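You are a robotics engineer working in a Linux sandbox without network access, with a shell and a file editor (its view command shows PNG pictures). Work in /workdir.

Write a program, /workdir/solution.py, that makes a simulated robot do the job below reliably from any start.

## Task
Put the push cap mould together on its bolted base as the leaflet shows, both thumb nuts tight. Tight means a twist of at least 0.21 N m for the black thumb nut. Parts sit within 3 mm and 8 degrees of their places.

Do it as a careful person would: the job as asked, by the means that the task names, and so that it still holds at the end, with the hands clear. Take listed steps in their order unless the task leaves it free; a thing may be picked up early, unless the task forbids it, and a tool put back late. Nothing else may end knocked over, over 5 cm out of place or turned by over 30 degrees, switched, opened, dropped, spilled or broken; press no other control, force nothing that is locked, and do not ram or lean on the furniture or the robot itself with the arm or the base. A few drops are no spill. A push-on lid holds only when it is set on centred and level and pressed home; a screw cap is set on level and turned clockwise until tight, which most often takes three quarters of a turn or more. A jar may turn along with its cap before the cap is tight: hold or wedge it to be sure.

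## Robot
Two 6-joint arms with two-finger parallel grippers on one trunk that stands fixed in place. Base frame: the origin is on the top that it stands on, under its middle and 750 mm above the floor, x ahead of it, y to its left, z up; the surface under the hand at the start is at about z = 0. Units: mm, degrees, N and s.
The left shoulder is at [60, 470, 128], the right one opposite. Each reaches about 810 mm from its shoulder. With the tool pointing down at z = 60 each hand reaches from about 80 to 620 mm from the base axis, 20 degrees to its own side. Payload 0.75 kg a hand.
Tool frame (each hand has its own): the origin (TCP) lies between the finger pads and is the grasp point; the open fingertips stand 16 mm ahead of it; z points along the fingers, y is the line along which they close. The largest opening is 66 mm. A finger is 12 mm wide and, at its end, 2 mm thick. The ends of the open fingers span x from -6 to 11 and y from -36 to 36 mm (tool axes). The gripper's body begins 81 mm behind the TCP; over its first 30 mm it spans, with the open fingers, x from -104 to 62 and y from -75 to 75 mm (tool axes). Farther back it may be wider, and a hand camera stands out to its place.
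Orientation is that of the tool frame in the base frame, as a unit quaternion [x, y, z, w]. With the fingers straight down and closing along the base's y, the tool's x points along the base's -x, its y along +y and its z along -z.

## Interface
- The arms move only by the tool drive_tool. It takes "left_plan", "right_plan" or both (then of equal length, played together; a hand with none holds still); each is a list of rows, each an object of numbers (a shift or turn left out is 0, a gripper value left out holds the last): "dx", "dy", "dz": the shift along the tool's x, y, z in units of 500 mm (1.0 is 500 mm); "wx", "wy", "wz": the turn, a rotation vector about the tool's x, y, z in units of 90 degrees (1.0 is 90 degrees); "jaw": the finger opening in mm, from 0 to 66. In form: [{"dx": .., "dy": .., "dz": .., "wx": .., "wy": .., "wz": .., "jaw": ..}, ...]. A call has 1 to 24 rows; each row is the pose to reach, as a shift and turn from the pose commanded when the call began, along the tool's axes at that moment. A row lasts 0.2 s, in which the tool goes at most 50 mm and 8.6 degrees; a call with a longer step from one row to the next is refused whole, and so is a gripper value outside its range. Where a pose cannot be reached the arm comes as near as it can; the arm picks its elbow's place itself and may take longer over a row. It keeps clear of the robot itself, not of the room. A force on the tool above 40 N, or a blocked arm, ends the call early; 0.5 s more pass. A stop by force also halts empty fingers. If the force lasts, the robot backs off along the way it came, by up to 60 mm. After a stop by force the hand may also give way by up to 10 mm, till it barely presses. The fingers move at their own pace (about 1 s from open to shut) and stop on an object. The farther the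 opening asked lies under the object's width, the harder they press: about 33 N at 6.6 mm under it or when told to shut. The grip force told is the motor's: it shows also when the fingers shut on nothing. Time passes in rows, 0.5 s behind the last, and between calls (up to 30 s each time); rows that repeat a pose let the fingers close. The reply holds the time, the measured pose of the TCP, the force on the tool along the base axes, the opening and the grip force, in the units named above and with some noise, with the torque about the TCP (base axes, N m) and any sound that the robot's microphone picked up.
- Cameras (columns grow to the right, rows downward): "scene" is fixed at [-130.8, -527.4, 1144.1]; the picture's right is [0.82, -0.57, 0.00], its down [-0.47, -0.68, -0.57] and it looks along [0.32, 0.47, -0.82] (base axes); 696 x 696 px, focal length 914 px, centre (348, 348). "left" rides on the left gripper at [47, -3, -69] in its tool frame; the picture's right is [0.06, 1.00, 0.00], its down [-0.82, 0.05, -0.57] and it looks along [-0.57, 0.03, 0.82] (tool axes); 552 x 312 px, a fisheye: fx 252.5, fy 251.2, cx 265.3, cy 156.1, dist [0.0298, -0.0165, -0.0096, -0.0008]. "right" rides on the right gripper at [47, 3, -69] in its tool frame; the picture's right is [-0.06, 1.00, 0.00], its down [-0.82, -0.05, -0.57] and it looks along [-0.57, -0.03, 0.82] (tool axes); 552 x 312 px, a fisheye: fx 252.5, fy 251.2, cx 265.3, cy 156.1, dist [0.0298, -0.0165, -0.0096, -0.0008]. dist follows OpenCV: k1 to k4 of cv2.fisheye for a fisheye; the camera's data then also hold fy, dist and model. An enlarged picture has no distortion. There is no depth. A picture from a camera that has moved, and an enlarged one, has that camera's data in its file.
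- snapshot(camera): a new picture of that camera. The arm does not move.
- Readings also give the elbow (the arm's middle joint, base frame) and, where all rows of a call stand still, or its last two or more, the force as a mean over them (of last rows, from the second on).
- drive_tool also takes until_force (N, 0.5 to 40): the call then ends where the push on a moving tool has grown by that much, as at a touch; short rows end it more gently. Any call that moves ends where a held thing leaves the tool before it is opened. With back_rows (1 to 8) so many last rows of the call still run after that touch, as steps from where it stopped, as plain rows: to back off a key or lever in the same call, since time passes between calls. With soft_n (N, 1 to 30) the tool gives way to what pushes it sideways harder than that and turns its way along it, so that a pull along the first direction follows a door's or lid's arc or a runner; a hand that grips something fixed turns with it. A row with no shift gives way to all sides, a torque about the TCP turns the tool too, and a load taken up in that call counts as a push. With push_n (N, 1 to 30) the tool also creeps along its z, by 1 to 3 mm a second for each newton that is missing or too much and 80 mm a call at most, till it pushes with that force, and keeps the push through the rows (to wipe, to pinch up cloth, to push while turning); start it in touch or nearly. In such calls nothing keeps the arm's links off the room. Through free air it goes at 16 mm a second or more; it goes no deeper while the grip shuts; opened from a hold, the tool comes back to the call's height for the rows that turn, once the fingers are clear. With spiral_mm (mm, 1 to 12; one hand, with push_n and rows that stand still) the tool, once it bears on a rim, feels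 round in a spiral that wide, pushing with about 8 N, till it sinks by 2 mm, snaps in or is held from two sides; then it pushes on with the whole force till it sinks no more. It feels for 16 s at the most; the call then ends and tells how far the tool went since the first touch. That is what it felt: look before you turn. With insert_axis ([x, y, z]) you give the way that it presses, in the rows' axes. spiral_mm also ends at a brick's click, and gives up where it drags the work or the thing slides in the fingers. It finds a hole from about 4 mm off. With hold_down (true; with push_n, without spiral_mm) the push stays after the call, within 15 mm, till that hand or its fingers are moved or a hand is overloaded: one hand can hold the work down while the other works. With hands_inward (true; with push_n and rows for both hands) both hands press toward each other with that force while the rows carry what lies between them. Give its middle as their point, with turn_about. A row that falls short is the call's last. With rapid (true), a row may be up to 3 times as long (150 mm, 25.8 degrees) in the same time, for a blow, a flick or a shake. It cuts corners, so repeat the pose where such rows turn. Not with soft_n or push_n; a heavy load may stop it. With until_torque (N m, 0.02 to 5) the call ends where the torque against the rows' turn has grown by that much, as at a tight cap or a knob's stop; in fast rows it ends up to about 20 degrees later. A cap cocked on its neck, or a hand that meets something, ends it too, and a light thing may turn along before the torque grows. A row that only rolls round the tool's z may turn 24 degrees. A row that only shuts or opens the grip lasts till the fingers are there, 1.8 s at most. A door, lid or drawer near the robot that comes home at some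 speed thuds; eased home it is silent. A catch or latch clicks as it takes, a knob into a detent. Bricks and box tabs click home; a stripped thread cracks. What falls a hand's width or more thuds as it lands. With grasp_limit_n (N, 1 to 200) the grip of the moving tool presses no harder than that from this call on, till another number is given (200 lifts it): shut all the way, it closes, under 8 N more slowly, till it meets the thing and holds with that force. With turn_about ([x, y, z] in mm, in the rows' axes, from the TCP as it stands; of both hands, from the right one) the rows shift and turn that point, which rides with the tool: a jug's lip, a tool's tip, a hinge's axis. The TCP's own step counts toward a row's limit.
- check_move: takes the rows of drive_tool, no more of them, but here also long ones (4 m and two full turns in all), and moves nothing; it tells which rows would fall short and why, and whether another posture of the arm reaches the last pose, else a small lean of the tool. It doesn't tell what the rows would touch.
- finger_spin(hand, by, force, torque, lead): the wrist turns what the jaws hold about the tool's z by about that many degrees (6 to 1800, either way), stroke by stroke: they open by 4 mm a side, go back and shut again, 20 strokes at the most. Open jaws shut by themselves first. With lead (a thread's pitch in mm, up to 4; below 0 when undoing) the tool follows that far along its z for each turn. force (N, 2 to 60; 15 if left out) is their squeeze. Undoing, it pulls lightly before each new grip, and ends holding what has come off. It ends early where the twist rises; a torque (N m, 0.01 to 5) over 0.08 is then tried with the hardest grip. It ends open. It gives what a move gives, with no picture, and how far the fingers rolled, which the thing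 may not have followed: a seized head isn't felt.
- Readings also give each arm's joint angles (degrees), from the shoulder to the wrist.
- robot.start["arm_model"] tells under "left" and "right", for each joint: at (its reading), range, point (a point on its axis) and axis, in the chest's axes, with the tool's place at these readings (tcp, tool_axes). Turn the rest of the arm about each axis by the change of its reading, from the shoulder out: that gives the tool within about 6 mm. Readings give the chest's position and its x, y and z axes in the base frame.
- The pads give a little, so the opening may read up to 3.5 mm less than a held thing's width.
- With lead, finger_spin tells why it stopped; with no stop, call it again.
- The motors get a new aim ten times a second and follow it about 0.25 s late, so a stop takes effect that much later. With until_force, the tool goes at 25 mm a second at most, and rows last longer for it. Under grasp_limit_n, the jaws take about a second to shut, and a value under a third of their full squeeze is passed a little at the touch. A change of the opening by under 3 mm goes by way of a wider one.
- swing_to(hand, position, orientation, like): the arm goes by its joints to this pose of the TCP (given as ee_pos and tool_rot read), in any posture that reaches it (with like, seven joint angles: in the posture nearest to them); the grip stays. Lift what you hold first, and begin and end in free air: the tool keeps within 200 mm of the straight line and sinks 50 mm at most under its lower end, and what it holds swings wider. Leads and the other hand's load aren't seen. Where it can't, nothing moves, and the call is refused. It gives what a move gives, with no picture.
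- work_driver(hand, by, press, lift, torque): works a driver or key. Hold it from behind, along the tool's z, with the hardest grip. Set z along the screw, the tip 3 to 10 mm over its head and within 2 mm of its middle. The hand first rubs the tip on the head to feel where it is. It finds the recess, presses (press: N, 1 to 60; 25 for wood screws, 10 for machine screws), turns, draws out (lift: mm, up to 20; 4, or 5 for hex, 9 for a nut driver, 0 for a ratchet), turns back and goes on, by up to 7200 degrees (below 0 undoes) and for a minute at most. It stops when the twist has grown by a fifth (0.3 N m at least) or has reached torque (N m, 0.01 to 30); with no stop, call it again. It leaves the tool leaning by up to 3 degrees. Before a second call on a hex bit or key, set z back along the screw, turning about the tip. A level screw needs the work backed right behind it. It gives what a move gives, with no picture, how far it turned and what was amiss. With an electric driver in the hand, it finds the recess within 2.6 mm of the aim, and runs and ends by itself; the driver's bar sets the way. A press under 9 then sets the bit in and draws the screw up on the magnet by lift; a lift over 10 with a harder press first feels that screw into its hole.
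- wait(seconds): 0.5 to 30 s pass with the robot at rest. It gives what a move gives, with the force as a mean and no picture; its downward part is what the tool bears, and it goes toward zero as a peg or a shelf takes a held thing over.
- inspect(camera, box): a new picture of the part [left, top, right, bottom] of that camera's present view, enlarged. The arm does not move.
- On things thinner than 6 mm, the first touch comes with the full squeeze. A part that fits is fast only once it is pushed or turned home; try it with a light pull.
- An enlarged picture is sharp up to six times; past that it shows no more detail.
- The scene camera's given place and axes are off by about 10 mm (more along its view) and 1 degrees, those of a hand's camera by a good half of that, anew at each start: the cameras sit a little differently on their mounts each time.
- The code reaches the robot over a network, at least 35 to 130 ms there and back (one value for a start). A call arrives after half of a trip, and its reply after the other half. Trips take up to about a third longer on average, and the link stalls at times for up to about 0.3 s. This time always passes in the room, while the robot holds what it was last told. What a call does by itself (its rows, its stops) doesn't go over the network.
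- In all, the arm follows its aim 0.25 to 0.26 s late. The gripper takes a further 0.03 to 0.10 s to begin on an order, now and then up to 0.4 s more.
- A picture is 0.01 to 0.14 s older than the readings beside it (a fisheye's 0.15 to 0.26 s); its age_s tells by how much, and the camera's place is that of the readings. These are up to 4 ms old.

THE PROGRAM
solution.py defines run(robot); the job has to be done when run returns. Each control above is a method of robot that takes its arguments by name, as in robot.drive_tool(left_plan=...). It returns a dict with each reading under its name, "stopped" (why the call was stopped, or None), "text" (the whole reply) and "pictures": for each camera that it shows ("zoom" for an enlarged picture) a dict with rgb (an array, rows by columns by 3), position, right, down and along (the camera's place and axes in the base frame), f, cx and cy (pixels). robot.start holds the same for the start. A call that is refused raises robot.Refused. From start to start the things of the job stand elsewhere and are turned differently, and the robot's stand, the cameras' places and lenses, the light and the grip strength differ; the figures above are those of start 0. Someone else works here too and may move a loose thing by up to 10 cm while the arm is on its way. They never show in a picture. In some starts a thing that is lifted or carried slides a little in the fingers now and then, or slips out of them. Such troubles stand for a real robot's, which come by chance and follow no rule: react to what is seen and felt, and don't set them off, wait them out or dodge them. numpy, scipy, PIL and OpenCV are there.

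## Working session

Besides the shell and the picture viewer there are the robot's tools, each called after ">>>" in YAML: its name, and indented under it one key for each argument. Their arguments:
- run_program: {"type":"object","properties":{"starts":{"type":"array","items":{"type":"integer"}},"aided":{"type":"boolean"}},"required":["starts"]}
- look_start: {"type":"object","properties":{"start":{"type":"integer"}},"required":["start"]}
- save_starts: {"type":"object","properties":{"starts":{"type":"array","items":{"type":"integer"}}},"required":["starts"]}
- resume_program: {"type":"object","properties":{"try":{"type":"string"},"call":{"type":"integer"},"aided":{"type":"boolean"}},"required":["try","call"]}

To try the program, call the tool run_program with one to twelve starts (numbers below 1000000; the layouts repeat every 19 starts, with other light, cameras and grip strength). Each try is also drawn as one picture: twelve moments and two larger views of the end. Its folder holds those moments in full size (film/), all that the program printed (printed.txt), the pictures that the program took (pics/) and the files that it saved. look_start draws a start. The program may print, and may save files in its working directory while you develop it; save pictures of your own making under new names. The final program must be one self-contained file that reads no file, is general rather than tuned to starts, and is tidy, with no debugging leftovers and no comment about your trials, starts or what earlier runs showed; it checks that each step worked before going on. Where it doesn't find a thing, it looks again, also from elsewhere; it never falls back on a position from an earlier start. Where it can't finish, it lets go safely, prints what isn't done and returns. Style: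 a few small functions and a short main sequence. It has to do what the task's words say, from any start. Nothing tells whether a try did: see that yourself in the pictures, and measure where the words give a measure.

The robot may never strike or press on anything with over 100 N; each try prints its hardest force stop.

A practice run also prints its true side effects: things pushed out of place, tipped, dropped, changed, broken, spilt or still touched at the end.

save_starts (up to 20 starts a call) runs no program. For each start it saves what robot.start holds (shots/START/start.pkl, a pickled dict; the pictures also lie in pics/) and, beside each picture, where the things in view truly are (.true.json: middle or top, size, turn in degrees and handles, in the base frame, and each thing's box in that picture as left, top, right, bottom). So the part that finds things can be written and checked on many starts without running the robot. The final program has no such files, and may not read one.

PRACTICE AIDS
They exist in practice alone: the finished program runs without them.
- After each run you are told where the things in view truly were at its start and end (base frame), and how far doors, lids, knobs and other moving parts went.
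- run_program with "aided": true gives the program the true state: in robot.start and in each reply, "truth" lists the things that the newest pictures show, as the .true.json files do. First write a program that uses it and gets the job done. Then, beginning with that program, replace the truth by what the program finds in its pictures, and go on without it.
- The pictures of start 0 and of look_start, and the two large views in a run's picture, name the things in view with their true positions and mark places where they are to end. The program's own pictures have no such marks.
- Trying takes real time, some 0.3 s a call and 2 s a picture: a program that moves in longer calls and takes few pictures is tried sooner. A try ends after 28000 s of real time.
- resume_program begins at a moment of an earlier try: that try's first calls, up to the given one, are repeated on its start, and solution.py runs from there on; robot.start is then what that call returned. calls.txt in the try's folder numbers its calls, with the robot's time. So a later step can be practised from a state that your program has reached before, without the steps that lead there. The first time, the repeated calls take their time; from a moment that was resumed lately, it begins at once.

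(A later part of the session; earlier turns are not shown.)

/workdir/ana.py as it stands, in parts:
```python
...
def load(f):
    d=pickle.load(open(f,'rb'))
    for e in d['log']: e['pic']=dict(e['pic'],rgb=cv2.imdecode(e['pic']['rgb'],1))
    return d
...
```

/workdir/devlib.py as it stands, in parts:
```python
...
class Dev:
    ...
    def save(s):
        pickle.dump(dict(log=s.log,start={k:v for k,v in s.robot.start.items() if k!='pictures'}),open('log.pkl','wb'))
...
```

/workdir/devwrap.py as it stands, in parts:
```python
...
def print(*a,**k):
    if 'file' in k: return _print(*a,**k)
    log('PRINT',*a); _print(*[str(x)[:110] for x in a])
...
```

```bash
cd /workdir; sed -n 960,1432p solution.py
```

```text
        def misfit(x):
            self.arms[0].offsets, self.arms[1].offsets = x[:6], x[6:12]
            self.bench.base = base @ upright(x[12], x[13], 0, x[14])
            gaps = [gap(arm.place(read + arm.offsets) @ seen, self.bench.base) for arm, read, seen in sightings]
            return np.r_[x[:12] / 2.5, np.ravel(np.divide(gaps, (.7, .7, .7, .3, .3, .15)))]
        if misfit(least_squares(misfit, np.zeros(15), loss="soft_l1", f_scale=2).x).std() > 1.7:
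            raise Setback("the sightings of the base disagree")
        for arm in self.arms:
            arm.usual_offsets = arm.offsets

    def viewpoints(self):
        """Arms and poses from which to see the table; from one round to the next they fan out differently."""
        fan, height = next(self.rounds)
        return [(arm, self.outpost(arm, radius, 50 + fan * (bearing - 50), height))
                for arm in self.arms for radius, bearing in VIEWPOINTS]

    def survey(self):
        """Measures the cameras and the arms, and finds the base and the parts."""
        views, posts = [], self.viewpoints()
        self.park(self.arms[1])
        for arm in self.arms:
            self.find_camera(arm)
            views += [self.glance(*post) for post in posts if post[0] is arm]
        self.calibrate(self.find_base(views))
        self.bench.take_stock([v.moved(v.arm.place(v.read + v.arm.offsets) @ v.arm.mount) for v in views])
        self.search(self.bench.base)
        return True

    def inspect_thing(self, arm, thing):
        """Measures a thing's pose from close by; after a mishap it may lie otherwise than was thought."""
        kind, others, fits = thing.kind, self.bench.standing(thing), []
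        view = self.look(arm, corners_of(kind.shape, thing.T), .15)
        middle = view.project(apply(thing.T, (0, 0, kind.height / 2)))
        postures = view.postures(kind, middle) if kind.round else propped(thing.T)
        for T in (thing.T, *(postures if self.mishaps else ())):
            spread = (3, 3, 3, 4, 4, 3) if fits and not kind.round else (3, 3, 1, .3, .3, 3)
            T = view.fit(kind.shape, view.shifted(kind.shape, T, 16, others), spread, others, (16, 8, 4))[0]
            hidden = 1 - view.sees(corners_of(kind.shape, T), others).mean()
            fits.append(Thing(kind, T, view.proof(kind.shape, T, others) - (.07 + hidden ** 2) * bool(fits)))
        best = max(fits, key=lambda fit: fit.score)
        if best.score < .3 + .1 * abs(best.T[2, 2]):
            self.bench.doubt(thing)
            raise Setback(f"the {kind.name} is not where it was")
        turn, thing.T = tilt_of(inv(thing.T) @ best.T), best.T
        if turn > 12:
            raise Setback(f"the {kind.name} lies another way")

    def verify(self, arm, thing):
        """Looks at a find from high over it, since from one side a piece of a tall thing can pass for a part."""
        x, y = thing.T[:2, 3] - arm.shoulder[:2]
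        radius, bearing = np.hypot(x, y) - 20, -arm.sign * np.degrees(np.arctan2(y, x))
        self.travel(arm, self.outpost(arm, radius.clip(140, 420), bearing.clip(8, 85)))
        with contextlib.suppress(Setback):
            self.inspect_thing(arm, thing)

    def search(self, near, fallen=None, count=None):
        """Looks for what is missing from fresh viewpoints (all, or so many), the nearest to that pose first."""
        posts = sorted(self.viewpoints(), key=lambda post: norm(gap(post[1] @ upright(-50, 0), near)[:2]))
        for arm, tool in posts[:count]:
            if not self.bench.missing():
                break
            for thing in self.bench.take_stock([self.glance(arm, tool)], fallen):
                self.verify(arm, thing)
        self.bench.bare |= widened(self.bench.heights(), 8) > 0


# ---------------------------------------------------------------- choosing how to hold things

HOPELESS = 12.  # a stance that costs more than this would hit something
HANDY = 380.    # the distance from its shoulder at which an arm works best


@dataclass(eq=False)
class Stance:
    """How an arm stands to a part: grip is the tool's pose as seen from the part."""
    cost: float
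    arm: Arm
    grip: np.ndarray


def cheapest(stances):
    return min(stances, key=lambda stance: stance.cost)


def rest_for(kind, grip):
    """The most upright pose in which a part can be set down with this grip."""
    return next((rest for rest in kind.rests if 180 - tilt_of(grip) < tilt_of(rest) + 66), kind.rests[-1])


def eased(held):
    """The grip with which to set a held part down: where it hangs too steeply, the table turns it back."""
    grip, lean = inv(held.T), np.degrees(np.arctan2(held.T[0, 2], -held.T[2, 2]))
    limit = tilt_of(rest_for(held.kind, grip)) + (52 if held.kind.round else 20)
    return grip @ pose(PINCH, (0, np.clip(lean, -limit, limit) - lean, 0)) @ pose(-PINCH)


def grounding(tool):
    """How badly a leaning hand's cameras come too near to the table."""
    points = hand_points(40)
    return (max(0, 12 - apply(tool, points[points[:, 2] < -40])[:, 2].min()) / 4) ** 2


class Planner(Scout):
    def trouble(self, arm, kind, tool, rise, crowding):
        """What speaks against holding a part with the tool at this pose and lifting it by rise."""
        cost = arm.strain(tool) if abs(tool[2, 1]) < (.15 if kind.round else .45) else np.inf
        if cost < np.inf:
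            hand = apply(tool, hand_points(min(66, kind.width + 14)))
            from_shoulder = norm(hand[:, :2] - arm.shoulder[:2], axis=1).min()
            cost += arm.strain(raised(tool, rise)) + crowding(hand) + (max(0, 124 - from_shoulder) / 12) ** 2
            cost += grounding(tool) + sum(norm(gap(tool, T) / (25, 25, 70, 10, 10, 25)) < 1 for T in self.mishaps)
        return cost

    def stance(self, arm, kind, T, grip, rise, crowding):
        """The best side from which to hold a part at T by this grip, so that no post hides it from the camera."""
        stances = []
        axis = apply(inv(self.bench.base) @ T, line((0, 0, 20), (0, 0, 20 + kind.height), 3)[:, :3])
        for yaw in range(0, 360, 15 if kind.round else 180):
            tool = T @ upright(0, 0, 0, yaw) @ grip
            tool = raised(tool, max(0, 7.8 - apply(tool, PINCH)[2]))
            cost = self.trouble(arm, kind, tool, rise, crowding)
            if cost < np.inf and (T[2, 3] < 10 or kind.round and kind.seats != NUT.seats):
                eye = apply(inv(self.bench.base) @ raised(tool, 20), arm.mount[:3, 3])
                cost += 3 * BASE.shape.hides(axis, eye, 6).mean() + 12 * BASE.shape.hides(axis, eye, 1).mean() ** 2
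            stances.append(Stance(cost, arm, inv(T) @ tool))
        return cheapest(stances)

    def plan(self, thing, seat):
        """How to take a thing; and how to take it anew, if it must first be set down on the way to its seat."""
        kind, crowding, options = thing.kind, self.bench.skyline(thing), []
        leans = (-12, -20, -28, -36) + (0, 6, 12, 20, 28, 36) * (kind is not PIN)
        for arm, lean, shift in itertools.product(self.arms, leans, (0,) if kind.round else (0, -32, 32)):
            grip = upright(shift, 0) @ grasp(kind, lean)
            take = self.stance(arm, kind, thing.T, grip, 35, crowding)
            put = self.stance(arm, kind, seat, grip, CLEAR - kind.level, crowding)
            take.cost += (lean / 25) ** 2 + abs(shift) / 10
            put.cost += (lean / 30) ** 2 + abs(shift) / 10
            options.append((take, put))
        take, put = min(options, key=lambda pair: pair[0].cost + pair[1].cost)
        first, last = (cheapest(stances) for stances in zip(*options))
        if first.cost + last.cost > 2 * HOPELESS:
            self.bench.doubt(thing)
            raise Setback(f"no way was found to reach the {kind.name}")
        if take.cost + put.cost <= first.cost + last.cost + (10 if kind is PIN or thing.handled else 1.5):
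            return take, None
        return first, last

    def plan_righting(self, thing):
        """How to take a fallen thing so as to give it a quarter turn; or, failing that, to lay it more handily."""
        kind, crowding, tilt, options = thing.kind, self.bench.skyline(thing), tilt_of(thing.T), []
        for arm, side, lean in itertools.product(self.arms, (1, -1), (0, 15, -15, *range(30, 60, 4))):
            take = self.stance(arm, kind, thing.T, grasp(kind, side * (tilt - lean)), 35, crowding)
            rest, grip = rest_for(kind, take.grip), eased(Thing(kind, inv(take.grip)))
            put = self.stance(arm, kind, upright(*arm.shoulder[:2] + (HANDY, 0)) @ rest, grip, 35, lambda points: 0)
            take.cost += put.cost + norm(gap(grip, take.grip)[3:]) / 4 + HOPELESS * (tilt - tilt_of(rest) < 45)
            options.append((take, Stance(0, arm, grasp(kind, -tilt_of(rest) / 1.65))))
        take, then = min(options, key=lambda pair: pair[0].cost)
        if take.cost > 3 * HOPELESS:
            self.bench.doubt(thing)
            raise Setback(f"no way was found to reach the fallen {kind.name}")
        return take, then

    def free_spot(self, arm, then):
        """A pose on the bare table for the held part, from which it can be taken with that stance."""
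        kind, crowding = arm.held.kind, self.bench.skyline()
        spots = self.bench.ground[::8, ::8][self.bench.room()[::8, ::8] > (40 if kind.round else 50)]
        stances = Stance(0, arm, eased(arm.held)), then
        reach = np.max([abs(norm(spots[:, :2] - s.arm.shoulder[:2], axis=1) - HANDY) for s in stances], 0)
        footprint, options = kind.shape.outline((0, 0, 0), 5)[0] * (1.15, 1.3, 1), []
        for x, y, _ in spots[np.argsort(reach)[:60]]:
            spot = upright(x, y, 0, arm.joints(upright(x, y) @ pointing())[0]) @ rest_for(kind, stances[0].grip)
            down, up = (self.stance(s.arm, kind, spot, s.grip, 70, crowding) for s in stances)
            cost = down.cost + up.cost + crowding(apply(spot, footprint)) + norm(gap(spot, self.bench.base)[:2]) / 500
            options.append((cost, spot @ down.grip @ inv(stances[0].grip)))
        cost, spot = min(options, key=lambda option: option[0], default=(np.inf, None))
        if cost > 2 * HOPELESS:
            raise Setback(f"there is no room to set the {kind.name} down")
        return spot


# ---------------------------------------------------------------- putting parts in place

AHEAD = (20, -50, 25), (20, 50, 25), (-45, 0, 0), (45, 0, 100)  # the fingertips and what lies below them
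TIGHT = .21  # N m


class Fitter(Planner):
    def measure_hold(self, arm):
        """Measures how the held part lies between the fingers, where it may have slid and turned."""
        picture = arm.look(apply(arm.tool, AHEAD))
        held, view = arm.held, picture.moved(arm.mount)
        others = [(self.bench.mould, inv(arm.tool) @ raised(self.bench.base, -1.5)), (fingers(arm.opening - 1), pose())]
        pinch = apply(inv(held.T), PINCH) * (1 - held.kind.round, 0, 1)
        shape, guess = Shape().joined(held.kind.shape, *-pinch), held.T @ pose(pinch)
        axis, kept = (guess[:3, 2], (1, 0, 1)) if held.kind.round else (guess[:3, 1], (0, 1, 0))
        guess = nudged(guess, np.r_[0, -guess[1, 3], 0, swing(axis, axis * kept)])
        count = len(view.agreement(shape, guess, others))

        def merit(T):
            agreement = view.agreement(shape, T, others)
            return agreement.sum() / max(len(agreement), .8 * count) - norm(gap(T, guess)) / 400 + .04 * (T is firm)
        T = firm = view.fit(shape, guess, (1.5, .7, 1, .5, 1.5, .5), others, (20, 10, 5, 4))[0]
        if merit(firm) < .76 or norm(gap(firm, guess)) > 3:
            swings = range(-30, 31, 6) if held.kind.round else range(-108, 109, 6)
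            for slides, turns in ((range(-9, 10, 3), swings), ((-2, -1, 0, 1, 2), (-3, -1.5, 0, 1.5, 3))):
                starts = [nudged(T, np.r_[.8 * slide, 0, .6 * slide, 0, turn, 0]) for slide in slides for turn in turns]
                fits = [view.fit(shape, start, (2, .7, 3, .5, 3, .5), others, (16, 8, 4))[0] for start in starts]
                T = max(T, *fits, key=merit)
        if merit(T) < .35:
            raise Setback(f"the {held.kind.name} does not lie in the fingers as it should")
        held.T = T @ pose(-pinch)
        return picture.without(fingers(arm.opening), arm.tool)

    def locate_mould(self, arm, view, part, T):
        """Corrects the arm by where the mould shows in this view, past a part at T."""
        mould, base = self.bench.mould, self.bench.base
        view = view.without(part.shape, T, 5)
        guesses = [base @ pose((x, y, 0)) for x in (-2.5, 0, 2.5) for y in (-2.5, 0, 2.5)]
        fits = [view.fit(mould, T, (2, 2, 2, .5, .5, .5), reaches=(14, 7, 4, 3)) for T in guesses]
        seen, share, _ = max(fits, key=lambda fit: fit[1] - norm(gap(fit[0], base)[:3]) / 200)
        if share < .35:
            raise Setback("the mould does not look as it should")
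        seen, _, information = view.fit(mould, seen, (2, 2, 2, .5, .5, .5), reaches=(3,))
        arm.correct(seen, base, information)

    def presence(self, arm, kind, place, others):
        """Looks how surely (up to 1) a part is at this pose."""
        view = self.look(arm, corners_of(kind.shape, place), .2)
        fits = [view.fit(kind.shape, T, (1.5, 1.5, 1.5, .5, .5, .5), others, (12, 6, 3))[0]
                for T in (place, view.slide(kind.shape, place, 3, others))]
        return max(view.proof(kind.shape, T, others) * all(abs(gap(raised(T, 2), place)[:3]) < (3.5, 3.5, 5))
                   for T in fits)

    def confirm(self, arm, kind, seat):
        """Looks whether a part sits in its seat."""
        return self.presence(arm, kind, seat, [(self.bench.mould, raised(self.bench.base, -1.5))]) > .5

    def visit(self, kind, seat, grips):
        """Brings an empty hand over a seat and corrects it by sight; returns the arm and its pose for a grip."""
        crowding = self.bench.skyline()
        stance = cheapest(self.stance(arm, kind, seat, grip, 45, crowding) for arm in self.arms for grip in grips)
        arm, tool = stance.arm, seat @ stance.grip
        self.travel(arm, raised(tool, 45), min(66., kind.width + 30.))
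        self.locate_mould(arm, self.look(arm, apply(arm.tool, AHEAD)), kind, seat)
        return arm, tool

    def seated(self, kind, seat):
        """Looks from two sides whether a part that has left the hand is in its seat."""
        return any(self.confirm(self.visit(kind, seat, [grasp(kind, lean)])[0], kind, seat) for lean in (0, -14))

    def pick(self, thing, stance):
        arm, kind = stance.arm, thing.kind
        above = corners_of(kind.shape, thing.T)[:, 2].max() - apply(thing.T @ stance.grip, PINCH)[2] + 13
        lookout = arm.drawn_in(thing.T @ stance.grip @ pose((0, 0, -above - (35 if kind.round else 55))))
        try:
            self.travel(arm, lookout, min(66., kind.width + 30.))
        except Setback:
            self.mishaps.append(thing.T @ stance.grip)
            self.bench.doubt(thing)
            raise
        self.inspect_thing(arm, thing)
        tool = thing.T @ stance.grip
        arm.settle(raised(tool, above), min(66., kind.width + 14.))
        if self.presence(arm, kind, thing.T, self.bench.standing(thing)) < .3:
            raise Setback(f"the {kind.name} has been moved")
        arm.take(kind, tool)
        arm.held = Thing(kind, inv(arm.tool) @ thing.T)
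        self.bench.things.remove(thing)
        arm.lift(tool)

    def release(self, arm, kind, rise):
        arm.held = None
        arm.press(1)
        arm.jaws(min(66, kind.width + 14))
        arm.move(raised(arm.tool, rise), 15)

    def set_down(self, arm, then):
        """Stands the held part on the table, to be taken anew with that stance."""
        held, spot = arm.held, self.free_spot(arm, then)
        self.travel(arm, arm.drawn_in(raised(spot @ eased(held), 70)))
        with contextlib.suppress(Setback):
            self.measure_hold(arm)
        if self.trouble(arm, held.kind, spot @ eased(held), 30, self.bench.skyline()) > HOPELESS:
            spot = self.free_spot(arm, then)
            self.travel(arm, raised(spot @ eased(held), 70))
        arm.settle(raised(spot @ eased(held), 7))
        for depth in (8, 5):
            arm.press(depth)
        self.release(arm, held.kind, 30)
        self.bench.things.append(Thing(held.kind, spot, handled=True))

    def vantage(self, arm, tool):
        """A place beside the mould from which the camera sees it past a held plate."""
        crowding, body = self.bench.skyline(), self.body(arm)
        places = [self.aloft(arm, tool @ pose((35, side, 0))) for side in (-125, 125)]
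        return min(places, key=lambda T: arm.strain(raised(T, -5)) + crowding(apply(T, body)))

    def hover(self, arm, seat):
        """Brings the held part over its seat, by sight, and returns the tool pose that seats it."""
        kind = arm.held.kind
        tool, first = seat @ inv(arm.held.T), kind.entries[0]
        self.travel(arm, raised(tool, first + 18) if kind.round else self.vantage(arm, tool))
        view = self.measure_hold(arm)
        goal = seat @ inv(arm.held.T)
        if self.trouble(arm, kind, goal, first + 10, self.bench.skyline()) > HOPELESS:
            raise Setback(f"the {kind.name} has slid too far in the fingers")
        view = view if kind.round else self.look(arm, corners_of(BASE.shape, self.bench.base))
        self.locate_mould(arm, view, kind, arm.tool @ arm.held.T)
        if not kind.round:
            arm.move(self.aloft(arm, upright(*gap(arm.tool, goal)[:3]) @ goal))
            arm.move(self.aloft(arm, goal))
        arm.settle(raised(goal, first + 8))
        return goal

    def lower(self, arm, goal, entry):
        """Lowers the held part to an entry at this height above the goal and works it in; False if it is held up."""
        def height():
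            return -arm.miss(goal)[2]
        for level in np.linspace(height(), entry + 4, max(0, int((height() - entry + 31) / 20)))[1:]:
            arm.move(raised(goal, level), 7, free=False)
            if height() > level + 8:
                break
        if entry and 1 < height() - entry < 12:
            arm.creep(raised(goal, entry + 2), yaw_within=2 if arm.held.kind.round else .45)
        passed = entry - 3 if entry else 2.8
        for radius in (0, 0, 1.5, 2.5):
            arm.press(np.clip(height() - entry, 0, 4) + 5, .75 * arm.miss(goal)[:2] * (entry > 0))
            if radius and height() > passed:
                arm.rock(radius)
            if height() < passed:
                return True
        return False

    def insert(self, arm, seat):
        """Seats the held part; where it is held up, lifts it and aims again."""
        kind, grip = arm.held.kind, inv(arm.held.T)
        seat = seat @ self.stance(arm, kind, seat, grip, kind.entries[0] + 18, self.bench.skyline()).grip @ arm.held.T
        for _ in range(4):
            goal = self.hover(arm, seat)
            all(self.lower(arm, goal, entry) for entry in (*kind.entries, 0))
            self.measure_hold(arm)
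            if arm.miss(seat @ inv(arm.held.T))[2] > -3:
                return
            arm.move(raised(goal, kind.entries[0] + 18), 7)
        raise Setback(f"the {kind.name} does not go in")

    def deliver(self, kind, seat):
        """Takes a part to its seat, or one stage toward it; True once it is seen to sit there."""
        last = self.mishaps[-1] if self.mishaps else self.bench.base
        if kind in self.bench.missing():
            if self.mishaps and norm(gap(last, seat)[:2]) < 40 and self.seated(kind, seat):
                return True
            for count in (4, 4, None, None, None):
                self.search(last, kind, count)
        if kind in self.bench.missing():
            raise Defeat(f"a {kind.name} was not found")
        outward = gap(seat, self.bench.base)[:2]
        thing = max(self.bench.stock(kind), key=lambda t: (t.handled, t.T[:2, 3] @ outward))
        take, then = self.plan(thing, seat) if tilt_of(thing.T) < 45 else self.plan_righting(thing)
        self.pick(thing, take)
        if then:
            self.set_down(take.arm, then)
            return False
        self.insert(take.arm, seat)
        self.release(take.arm, kind, 45)
        if not self.confirm(take.arm, kind, seat):
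            raise Setback(f"the {kind.name} does not sit in its place")
        return True

    def grip_nut(self, arm, middle, roll):
        """Takes the nut on its post afresh: centred, deep, and with the wrist at this roll."""
        tool = middle @ upright(0, 0, 0, roll - arm.joints(middle)[5])
        if arm.miss(tool)[2] > -15:
            arm.jaws(48)
            arm.move(raised(arm.tool, 24), 15)
        arm.settle(raised(tool, 22), 42.)
        arm.take(NUT, tool)

    def run_down(self, arm, middle):
        """Spins the nut down, stroke by stroke, till it resists; returns the wrist's own friction."""
        drags = [.16]
        self.grip_nut(arm, raised(middle, 3), 0)
        for _ in range(14):
            arm.roll(-140 - arm.read[5], 38, 0)
            drag = arm.roll(280, until_torque=.12)
            if drag > .3:
                break
            drags.append(drag)
            if norm(gap(middle, arm.tool)[:3] / (3.5, 3.5, 7)) > 1:
                self.grip_nut(arm, raised(middle, 2), 0)
        return np.median(drags)

    def tighten(self, arm, friction):
        """Turns on by degrees, till the nut is well tight or the fingers roll off it; returns the twist reached."""
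        start, twists = arm.tool, [0, 0]
        while len(twists) < 20 and min(twists[-2:]) < 1.7 * TIGHT and norm(gap(arm.tool, start)[:2]) < 2.5:
            twists.append(np.nan_to_num(arm.roll(3), posinf=0) - friction)
        return max(map(min, itertools.pairwise(twists)))

    def screw(self, seat):
        """Turns a nut that rests on its thread till it is tight, with a margin as wide as the grip allows."""
        (arm, middle), twists = self.visit(NUT, seat, [grasp(NUT, 0, 0)]), [0]
        for roll in range(-20, 30, 7):
            if max(twists) < TIGHT / 2:
                friction = self.run_down(arm, middle)
            self.grip_nut(arm, middle, roll)
            twists.append(self.tighten(arm, friction))
            if max(twists) > TIGHT * max(1.1, 1.8 - .15 * len(twists)):
                self.release(arm, NUT, 45)
                return self.confirm(arm, NUT, seat)
        raise Setback("the thumb nut does not get tight")

    def recover(self):
        """Frees the hand after a setback; what it still holds goes back on the table."""
        arm = self.busy
        self.mishaps.append(arm.tool)
        if not (arm.held and arm.grips(arm.held.kind)):
            arm.held = None
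            arm.jaws(min(66, arm.opening + 16))
        arm.move(self.aloft(arm, arm.tool), 10)
        arm.offsets = arm.usual_offsets
        if arm.held:
            self.set_down(arm, Stance(0, arm, grasp(arm.held.kind, -12)))

    def persist(self, step, *args):
        """Repeats a step till it has worked; gives up sooner where the hand keeps running against something."""
        setback, patience = None, 16
        while patience > 0:
            try:
                if setback and self.busy:
                    self.recover()
                setback = None
                for arm in self.arms:
                    arm.offsets = arm.usual_offsets
                if step(*args):
                    return
            except (Setback, self.robot.Refused) as error:
                setback = error
            patience -= 5 if isinstance(setback, Bump) else 1
        raise Defeat(setback or "a step did not work however often it was tried")

    def fit_part(self, kind, x):
        seat, self.mishaps = self.bench.base @ upright(x, 0, kind.level), []
        self.persist(self.deliver, kind, raised(seat, kind.thread))
        if kind.thread:
            self.persist(self.screw, seat)
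        self.bench.mould = self.bench.mould.joined(kind.shape, x, 0, kind.level)
        self.bench.wanted[kind] -= 1

    def withdraw(self):
        """Puts down what is still held and takes the hands clear."""
        if self.busy and self.busy.tool[2, 3] < 160 or any(arm.held for arm in self.arms):
            self.recover()
        if self.busy:
            self.park(self.busy)
        return True


def run(robot):
    fitter, to_do = Fitter(robot), [(kind, x) for kind in STEPS for x in kind.seats]
    try:
        fitter.persist(fitter.survey)
        while to_do:
            fitter.fit_part(*to_do[0])
            del to_do[0]
        print("The mould is put together and both thumb nuts are tight.")
    except Defeat as reason:
        print(f"Stopped: {reason}. Not fitted: {', '.join(kind.name for kind, _ in to_do)}.")
    try:
        fitter.persist(fitter.withdraw)
    except Defeat as reason:
        print(f"A hand is not clear: {reason}.")
```

```bash
cd /workdir; cat runs/042_start219/pics/772_zoom.json; echo; ls runs/042_start219/pics | sed 's/^[0-9]*_//' | sort | uniq -c
python3 - <<'E'
import glob, json, os, numpy as np
for d in sorted(glob.glob('runs/04[12]_start*')):
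    js=sorted(glob.glob(d+'/pics/*_zoom.json'), key=lambda p:int(os.path.basename(p).split('_')[0]))
    s=''
    for p in js:
        j=json.load(open(p))
        z=j['position'][2]
        s+='W' if z>262 else '.'
    print(d[-3:],len(js),s)
E
```

```text
{"position": [278.6, 155.9, 238.4], "right": [0.8009, 0.5942, -0.0747], "down": [0.5248, -0.6365, 0.5651], "along": [0.2882, -0.4917, -0.8216], "f": 471.9, "cx": 307.4, "cy": 379.9, "age_s": 0.185}
      1 left.json
      1 left.png
      1 right.json
      1 right.png
      1 scene.json
      1 scene.png
    151 zoom.json
    151 zoom.png
201 137 WWWWWWWWWWWWWWWWWWWWWWWW.WW..WW........................................................WW................................................
202 138 WWWWWWWWWWWWWWWWWWWWWWWW.WW..WW...................................................WW......................................................
203 134 WWWWWWWWWWWWWWWWWWWWWWWW.WW..WW.......................................................................................................
204 131 WWWWWWWWWWWWWWWWWWWWWWWW.WW..WW....................................................................................................
205 139 WWWWWWWWWWWWWWWWWWWWWWWW.WW..WW.............................WWW...................................................................WW.......
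206 139 WWWWWWWWWWWWWWWWWWWWWWWW.WW..WW...................WW........................................................................WW.............
207 136 WWWWWWWWWWWWWWWWWWWWWWWW.WW..WW.............................................................................................WW..........
208 137 WWWWWWWWWWWWWWWWWWWWWWWW.WW..WW.......................WW..WW.............................................................................
209 134 WWWWWWWWWWWWWWWWWWWWWWWW.WW..WW.......................................................................................................
210 144 WWWWWWWWWWWWWWWWWWWWWWWW.WW..WW....WW.....................................................WWW...................................................
211 128 WWWWWWWWWWWWWWWWWWWWWWWW.WW..WW..................................WW.............................................................
212 143 WWWWWWWWWWWWWWWWWWWWWWWW.WW..WW........................................WW.......WW....................................................WW.......
213 133 WWWWWWWWWWWWWWWWWWWWWWWW.WW..WW....WW................................................................................................
214 145 WWWWWWWWWWWWWWWWWWWWWWWW.WW..WW...WW....................................WW..................................WW...................................
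215 137 WWWWWWWWWWWWWWWWWWWWWWWW.WW..WW.........................................WWW..............................................................
216 130 WWWWWWWWWWWWWWWWWWWWWWWW.WW..WW..........................................................................................WW.......
217 136 WWWWWWWWWWWWWWWWWWWWWWWW.WW..WW....WW...................................................................................................
218 138 WWWWWWWWWWWWWWWWWWWWWWWW.WW..WW...................................................WWW.....................................................
219 151 WWWWWWWWWWWWWWWWWWWWWWWW.WW..WW.............................WWW.......................................................................WW...WW..........
```

```bash
cd /workdir; python3 - <<'E'
import glob, json, os, numpy as np
from PIL import Image, ImageDraw
eps=[]
for d in sorted(glob.glob('runs/04[12]_start*')):
    js=sorted(glob.glob(d+'/pics/*_zoom.json'), key=lambda p:int(os.path.basename(p).split('_')[0]))
    W=[json.load(open(p))['position'][2]>262 for p in js]
    for i in range(33,len(js)):
        if W[i] and not W[i-1]:
            k=i
            while W[k+1]: k+=1
            eps.append((d[-3:],js[i-2],js[i-1],js[k]))
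print(len(eps))
S=200
for n in range(2):
    sub=eps[n*13:n*13+13]
    sheet=Image.new('RGB',(3*(3*S+20),5*(S+4)))
    for e,(name,*ps) in enumerate(sub):
        for c,p in enumerate(ps):
            im=Image.open(p.replace('.json','.png')).convert('RGB'); im.thumbnail((S,S))
            ImageDraw.Draw(im).text((3,3),name+' '+os.path.basename(p)[:3],fill=(255,255,0))
            sheet.paste(im,((e%3)*(3*S+20)+c*S,(e//3)*(S+4)))
    sheet.save(f'/tmp/eps{n}.png')
E
```

```text
26
```

View /tmp/eps0.png

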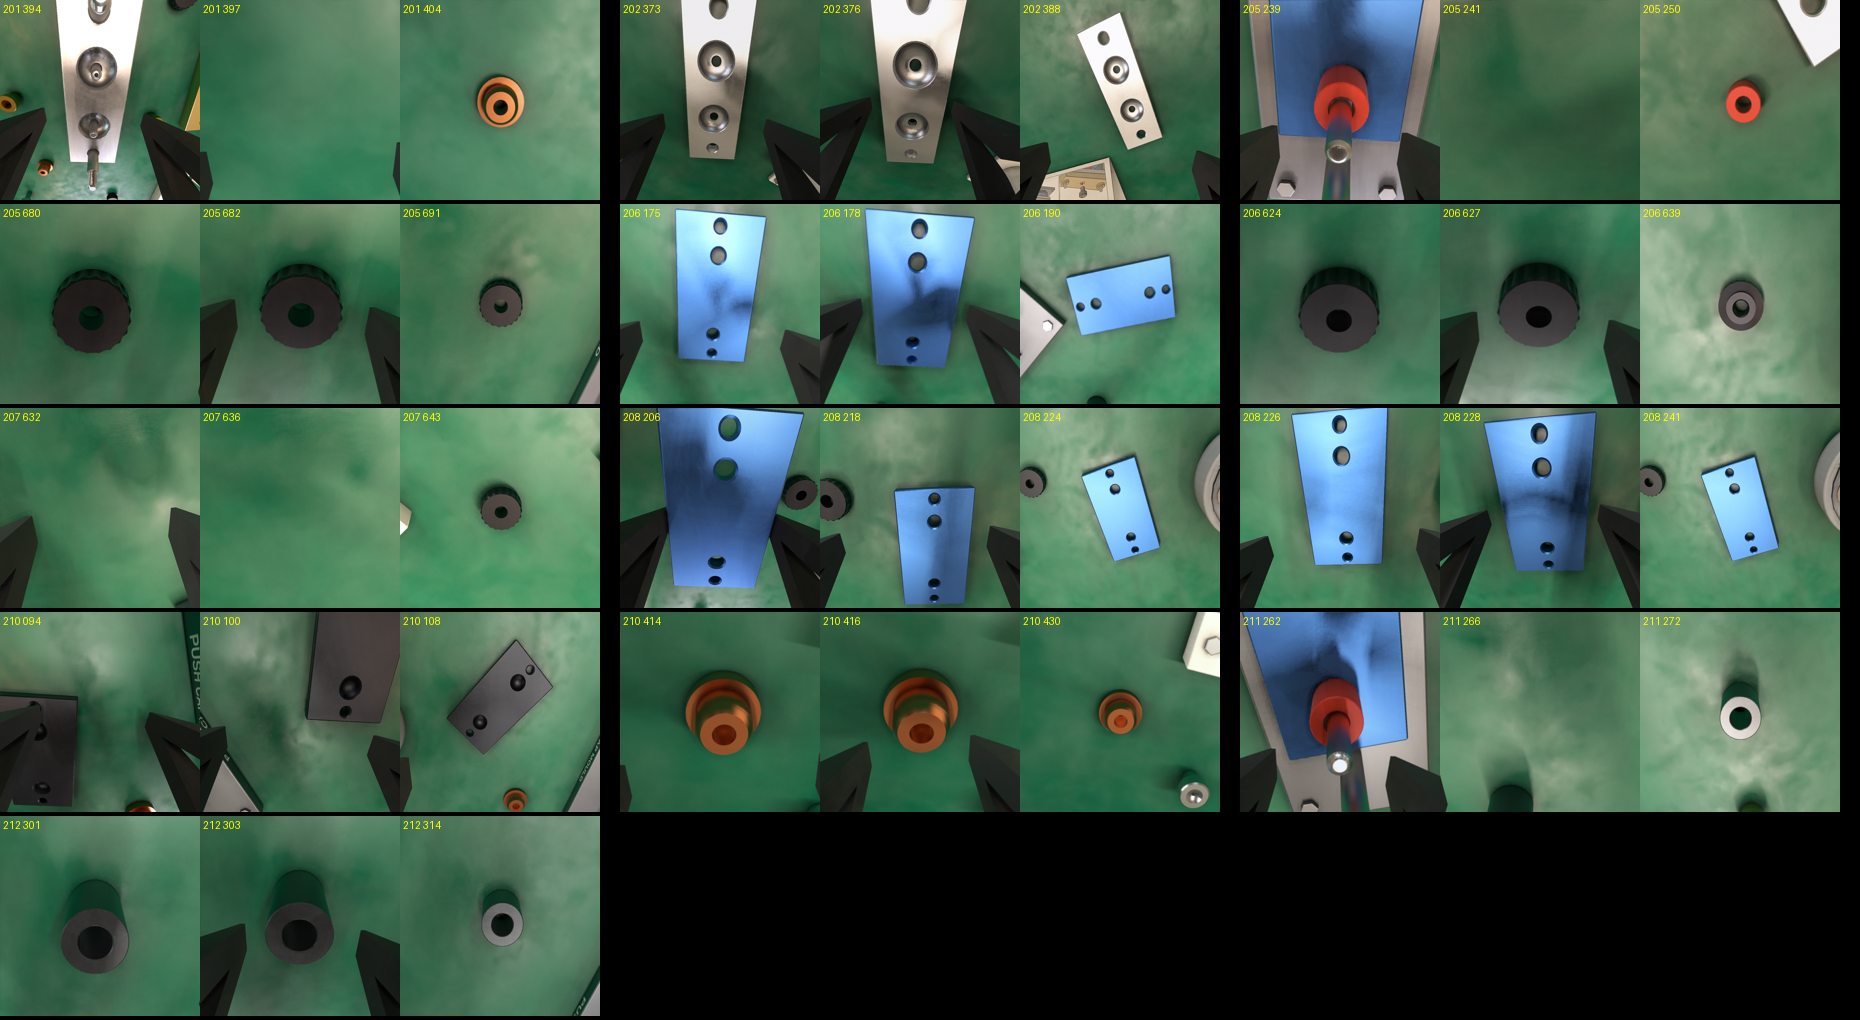

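View /tmp/eps1.png

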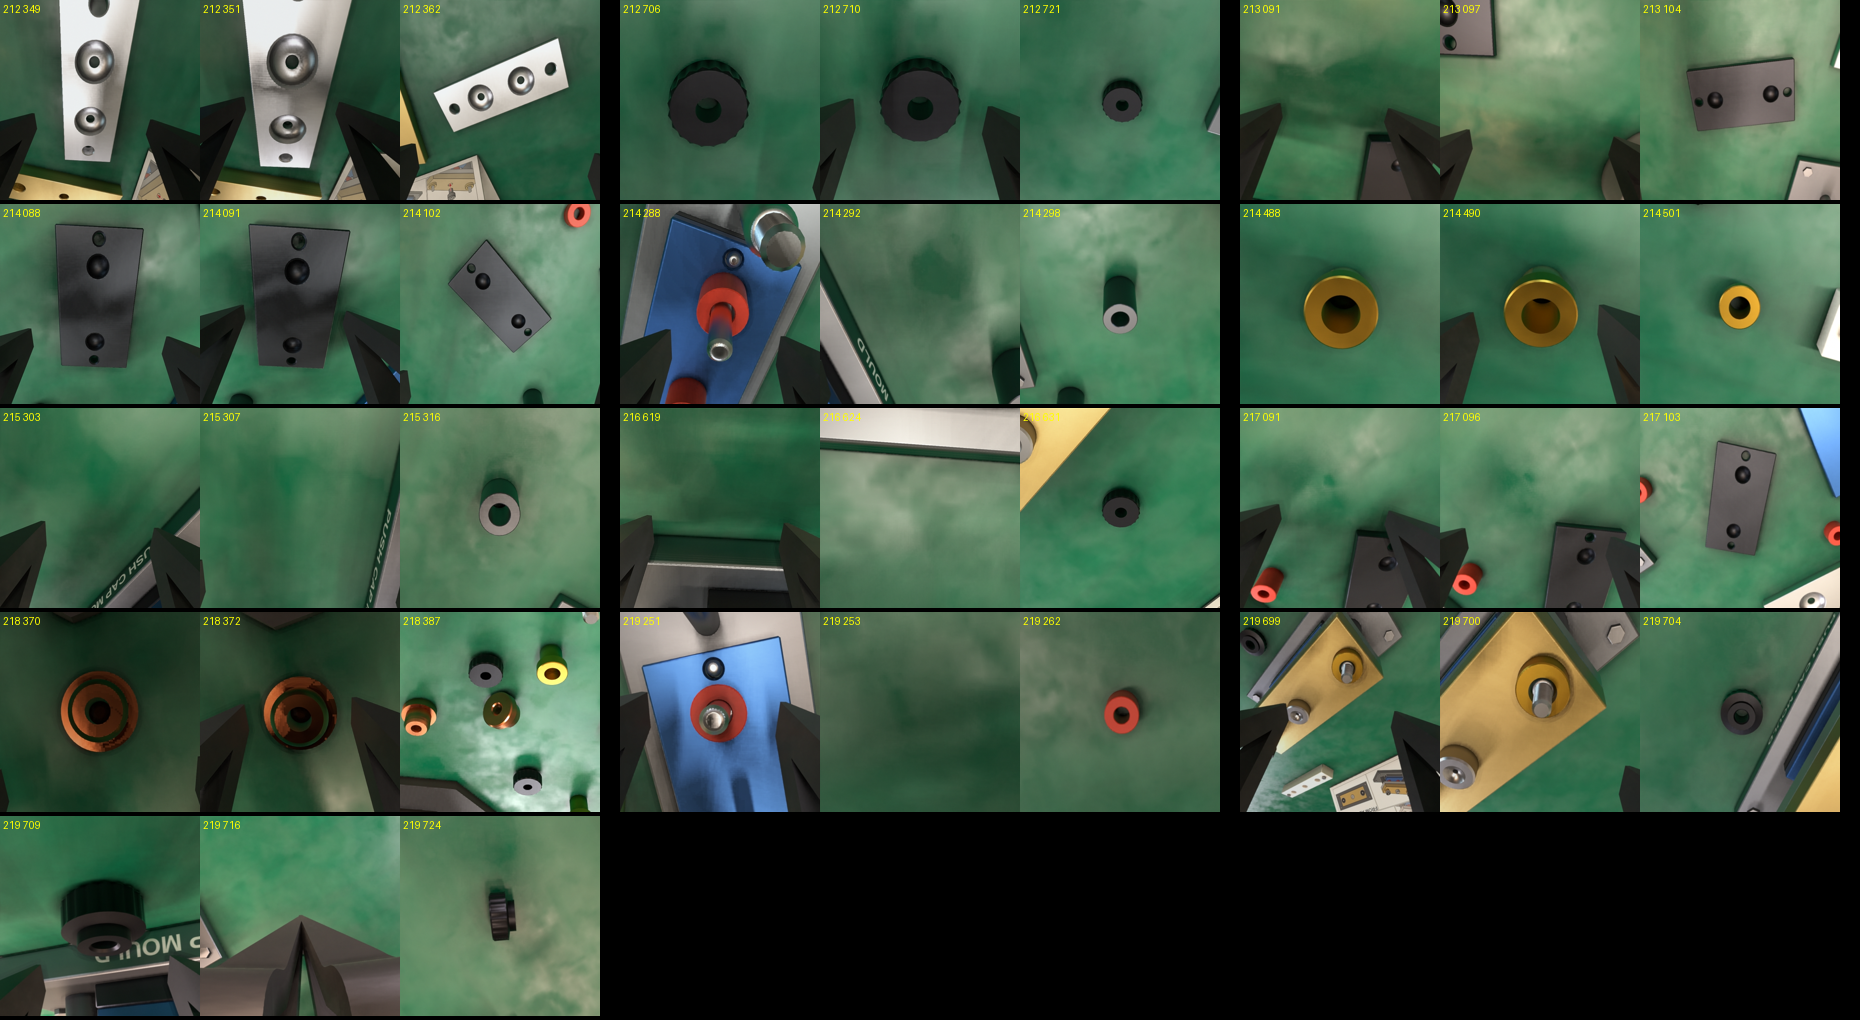

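```bash
cd /workdir; python3 - <<'E'
import glob, json, os
from PIL import Image, ImageDraw
d='runs/042_start219'
js=sorted(glob.glob(d+'/pics/*_zoom.png'), key=lambda p:int(os.path.basename(p).split('_')[0]))
js=[p for p in js if int(os.path.basename(p).split('_')[0])>=670]
S=260
sheet=Image.new('RGB',(7*S,((len(js)+6)//7)*S))
for e,p in enumerate(js):
    im=Image.open(p).convert('RGB'); im.thumbnail((S,S))
    ImageDraw.Draw(im).text((3,3),os.path.basename(p)[:3],fill=(255,255,0))
    sheet.paste(im,((e%7)*S,(e//7)*S))
sheet.save('/tmp/s219.png')
E
```

```text
(no output)
```

View /tmp/s219.png

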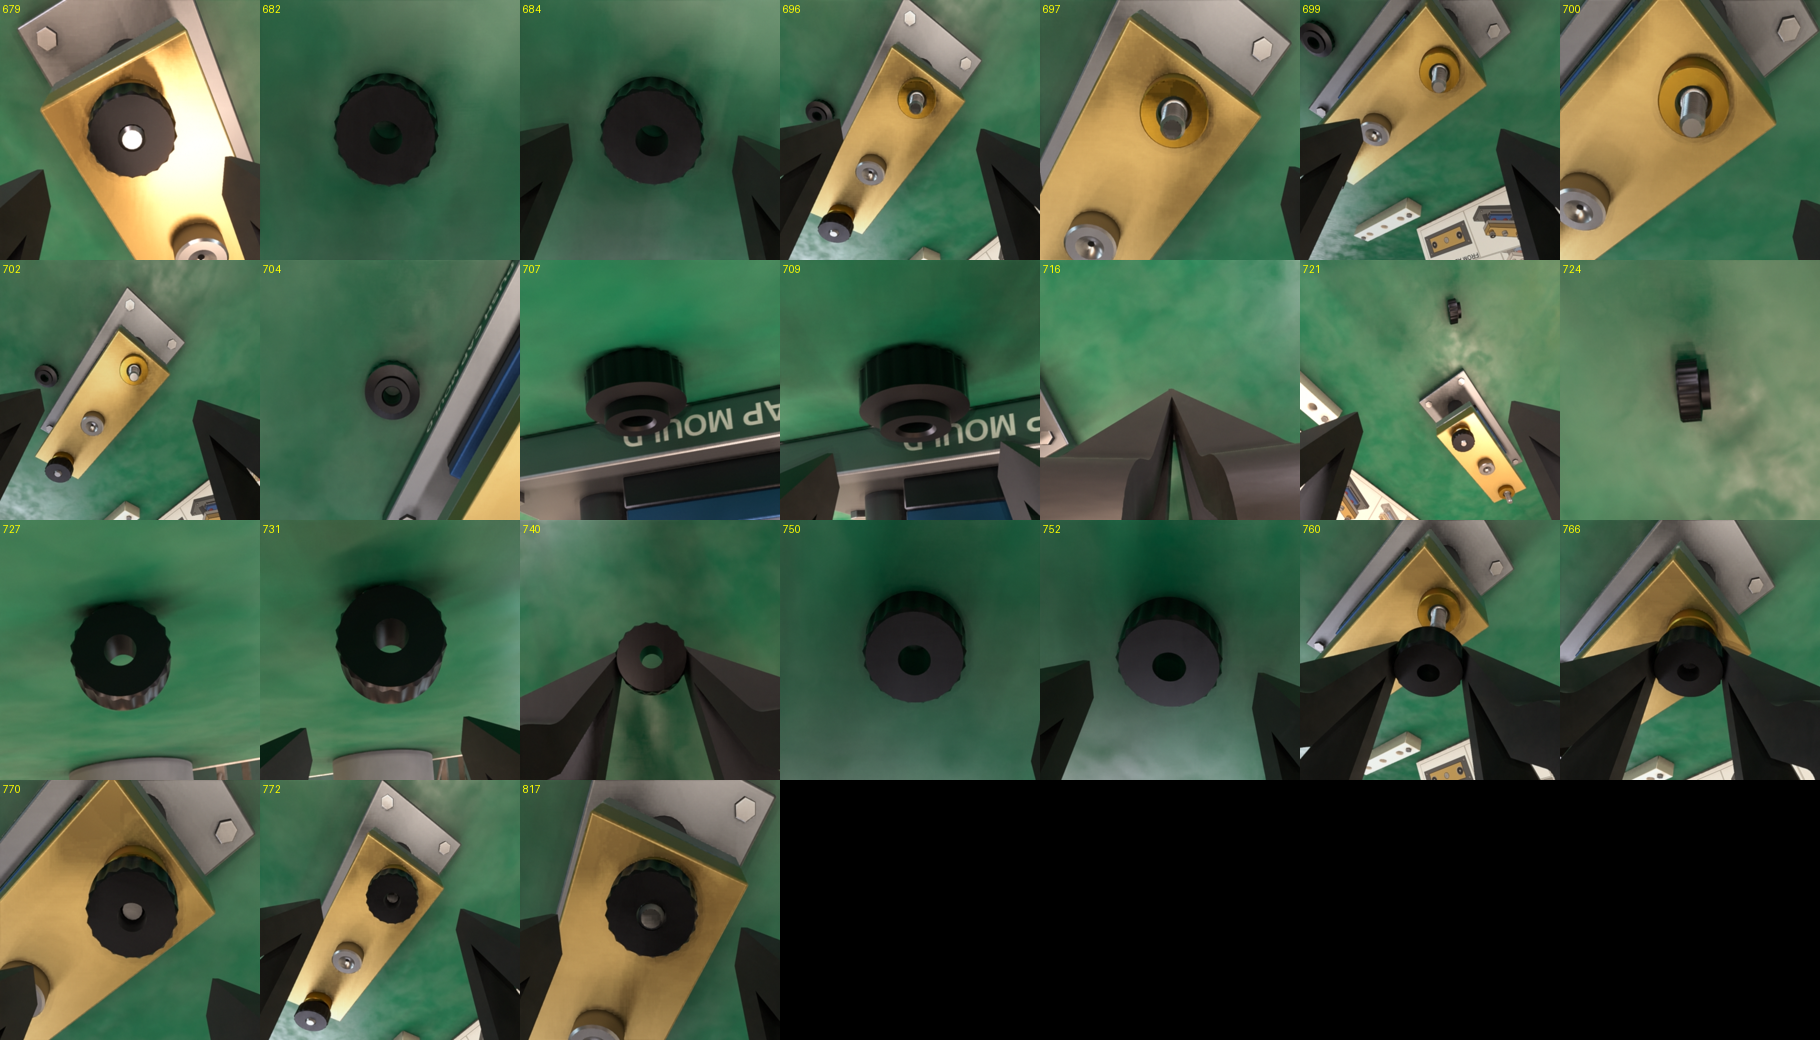

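```bash
cd /workdir; md5sum solution.py runs/041_start201/solution.py runs/042_start219/solution.py; grep -nE "open\(|truth|pickle|np\.load|imwrite|\.save\(" solution.py; cat runs/04[12]_*/printed.txt | sort | uniq -c
```

```text
60e091a9eeb3dd3d500bc3869f145512  solution.py
60e091a9eeb3dd3d500bc3869f145512  runs/041_start201/solution.py
60e091a9eeb3dd3d500bc3869f145512  runs/042_start219/solution.py
     19 The mould is put together and both thumb nuts are tight.
```

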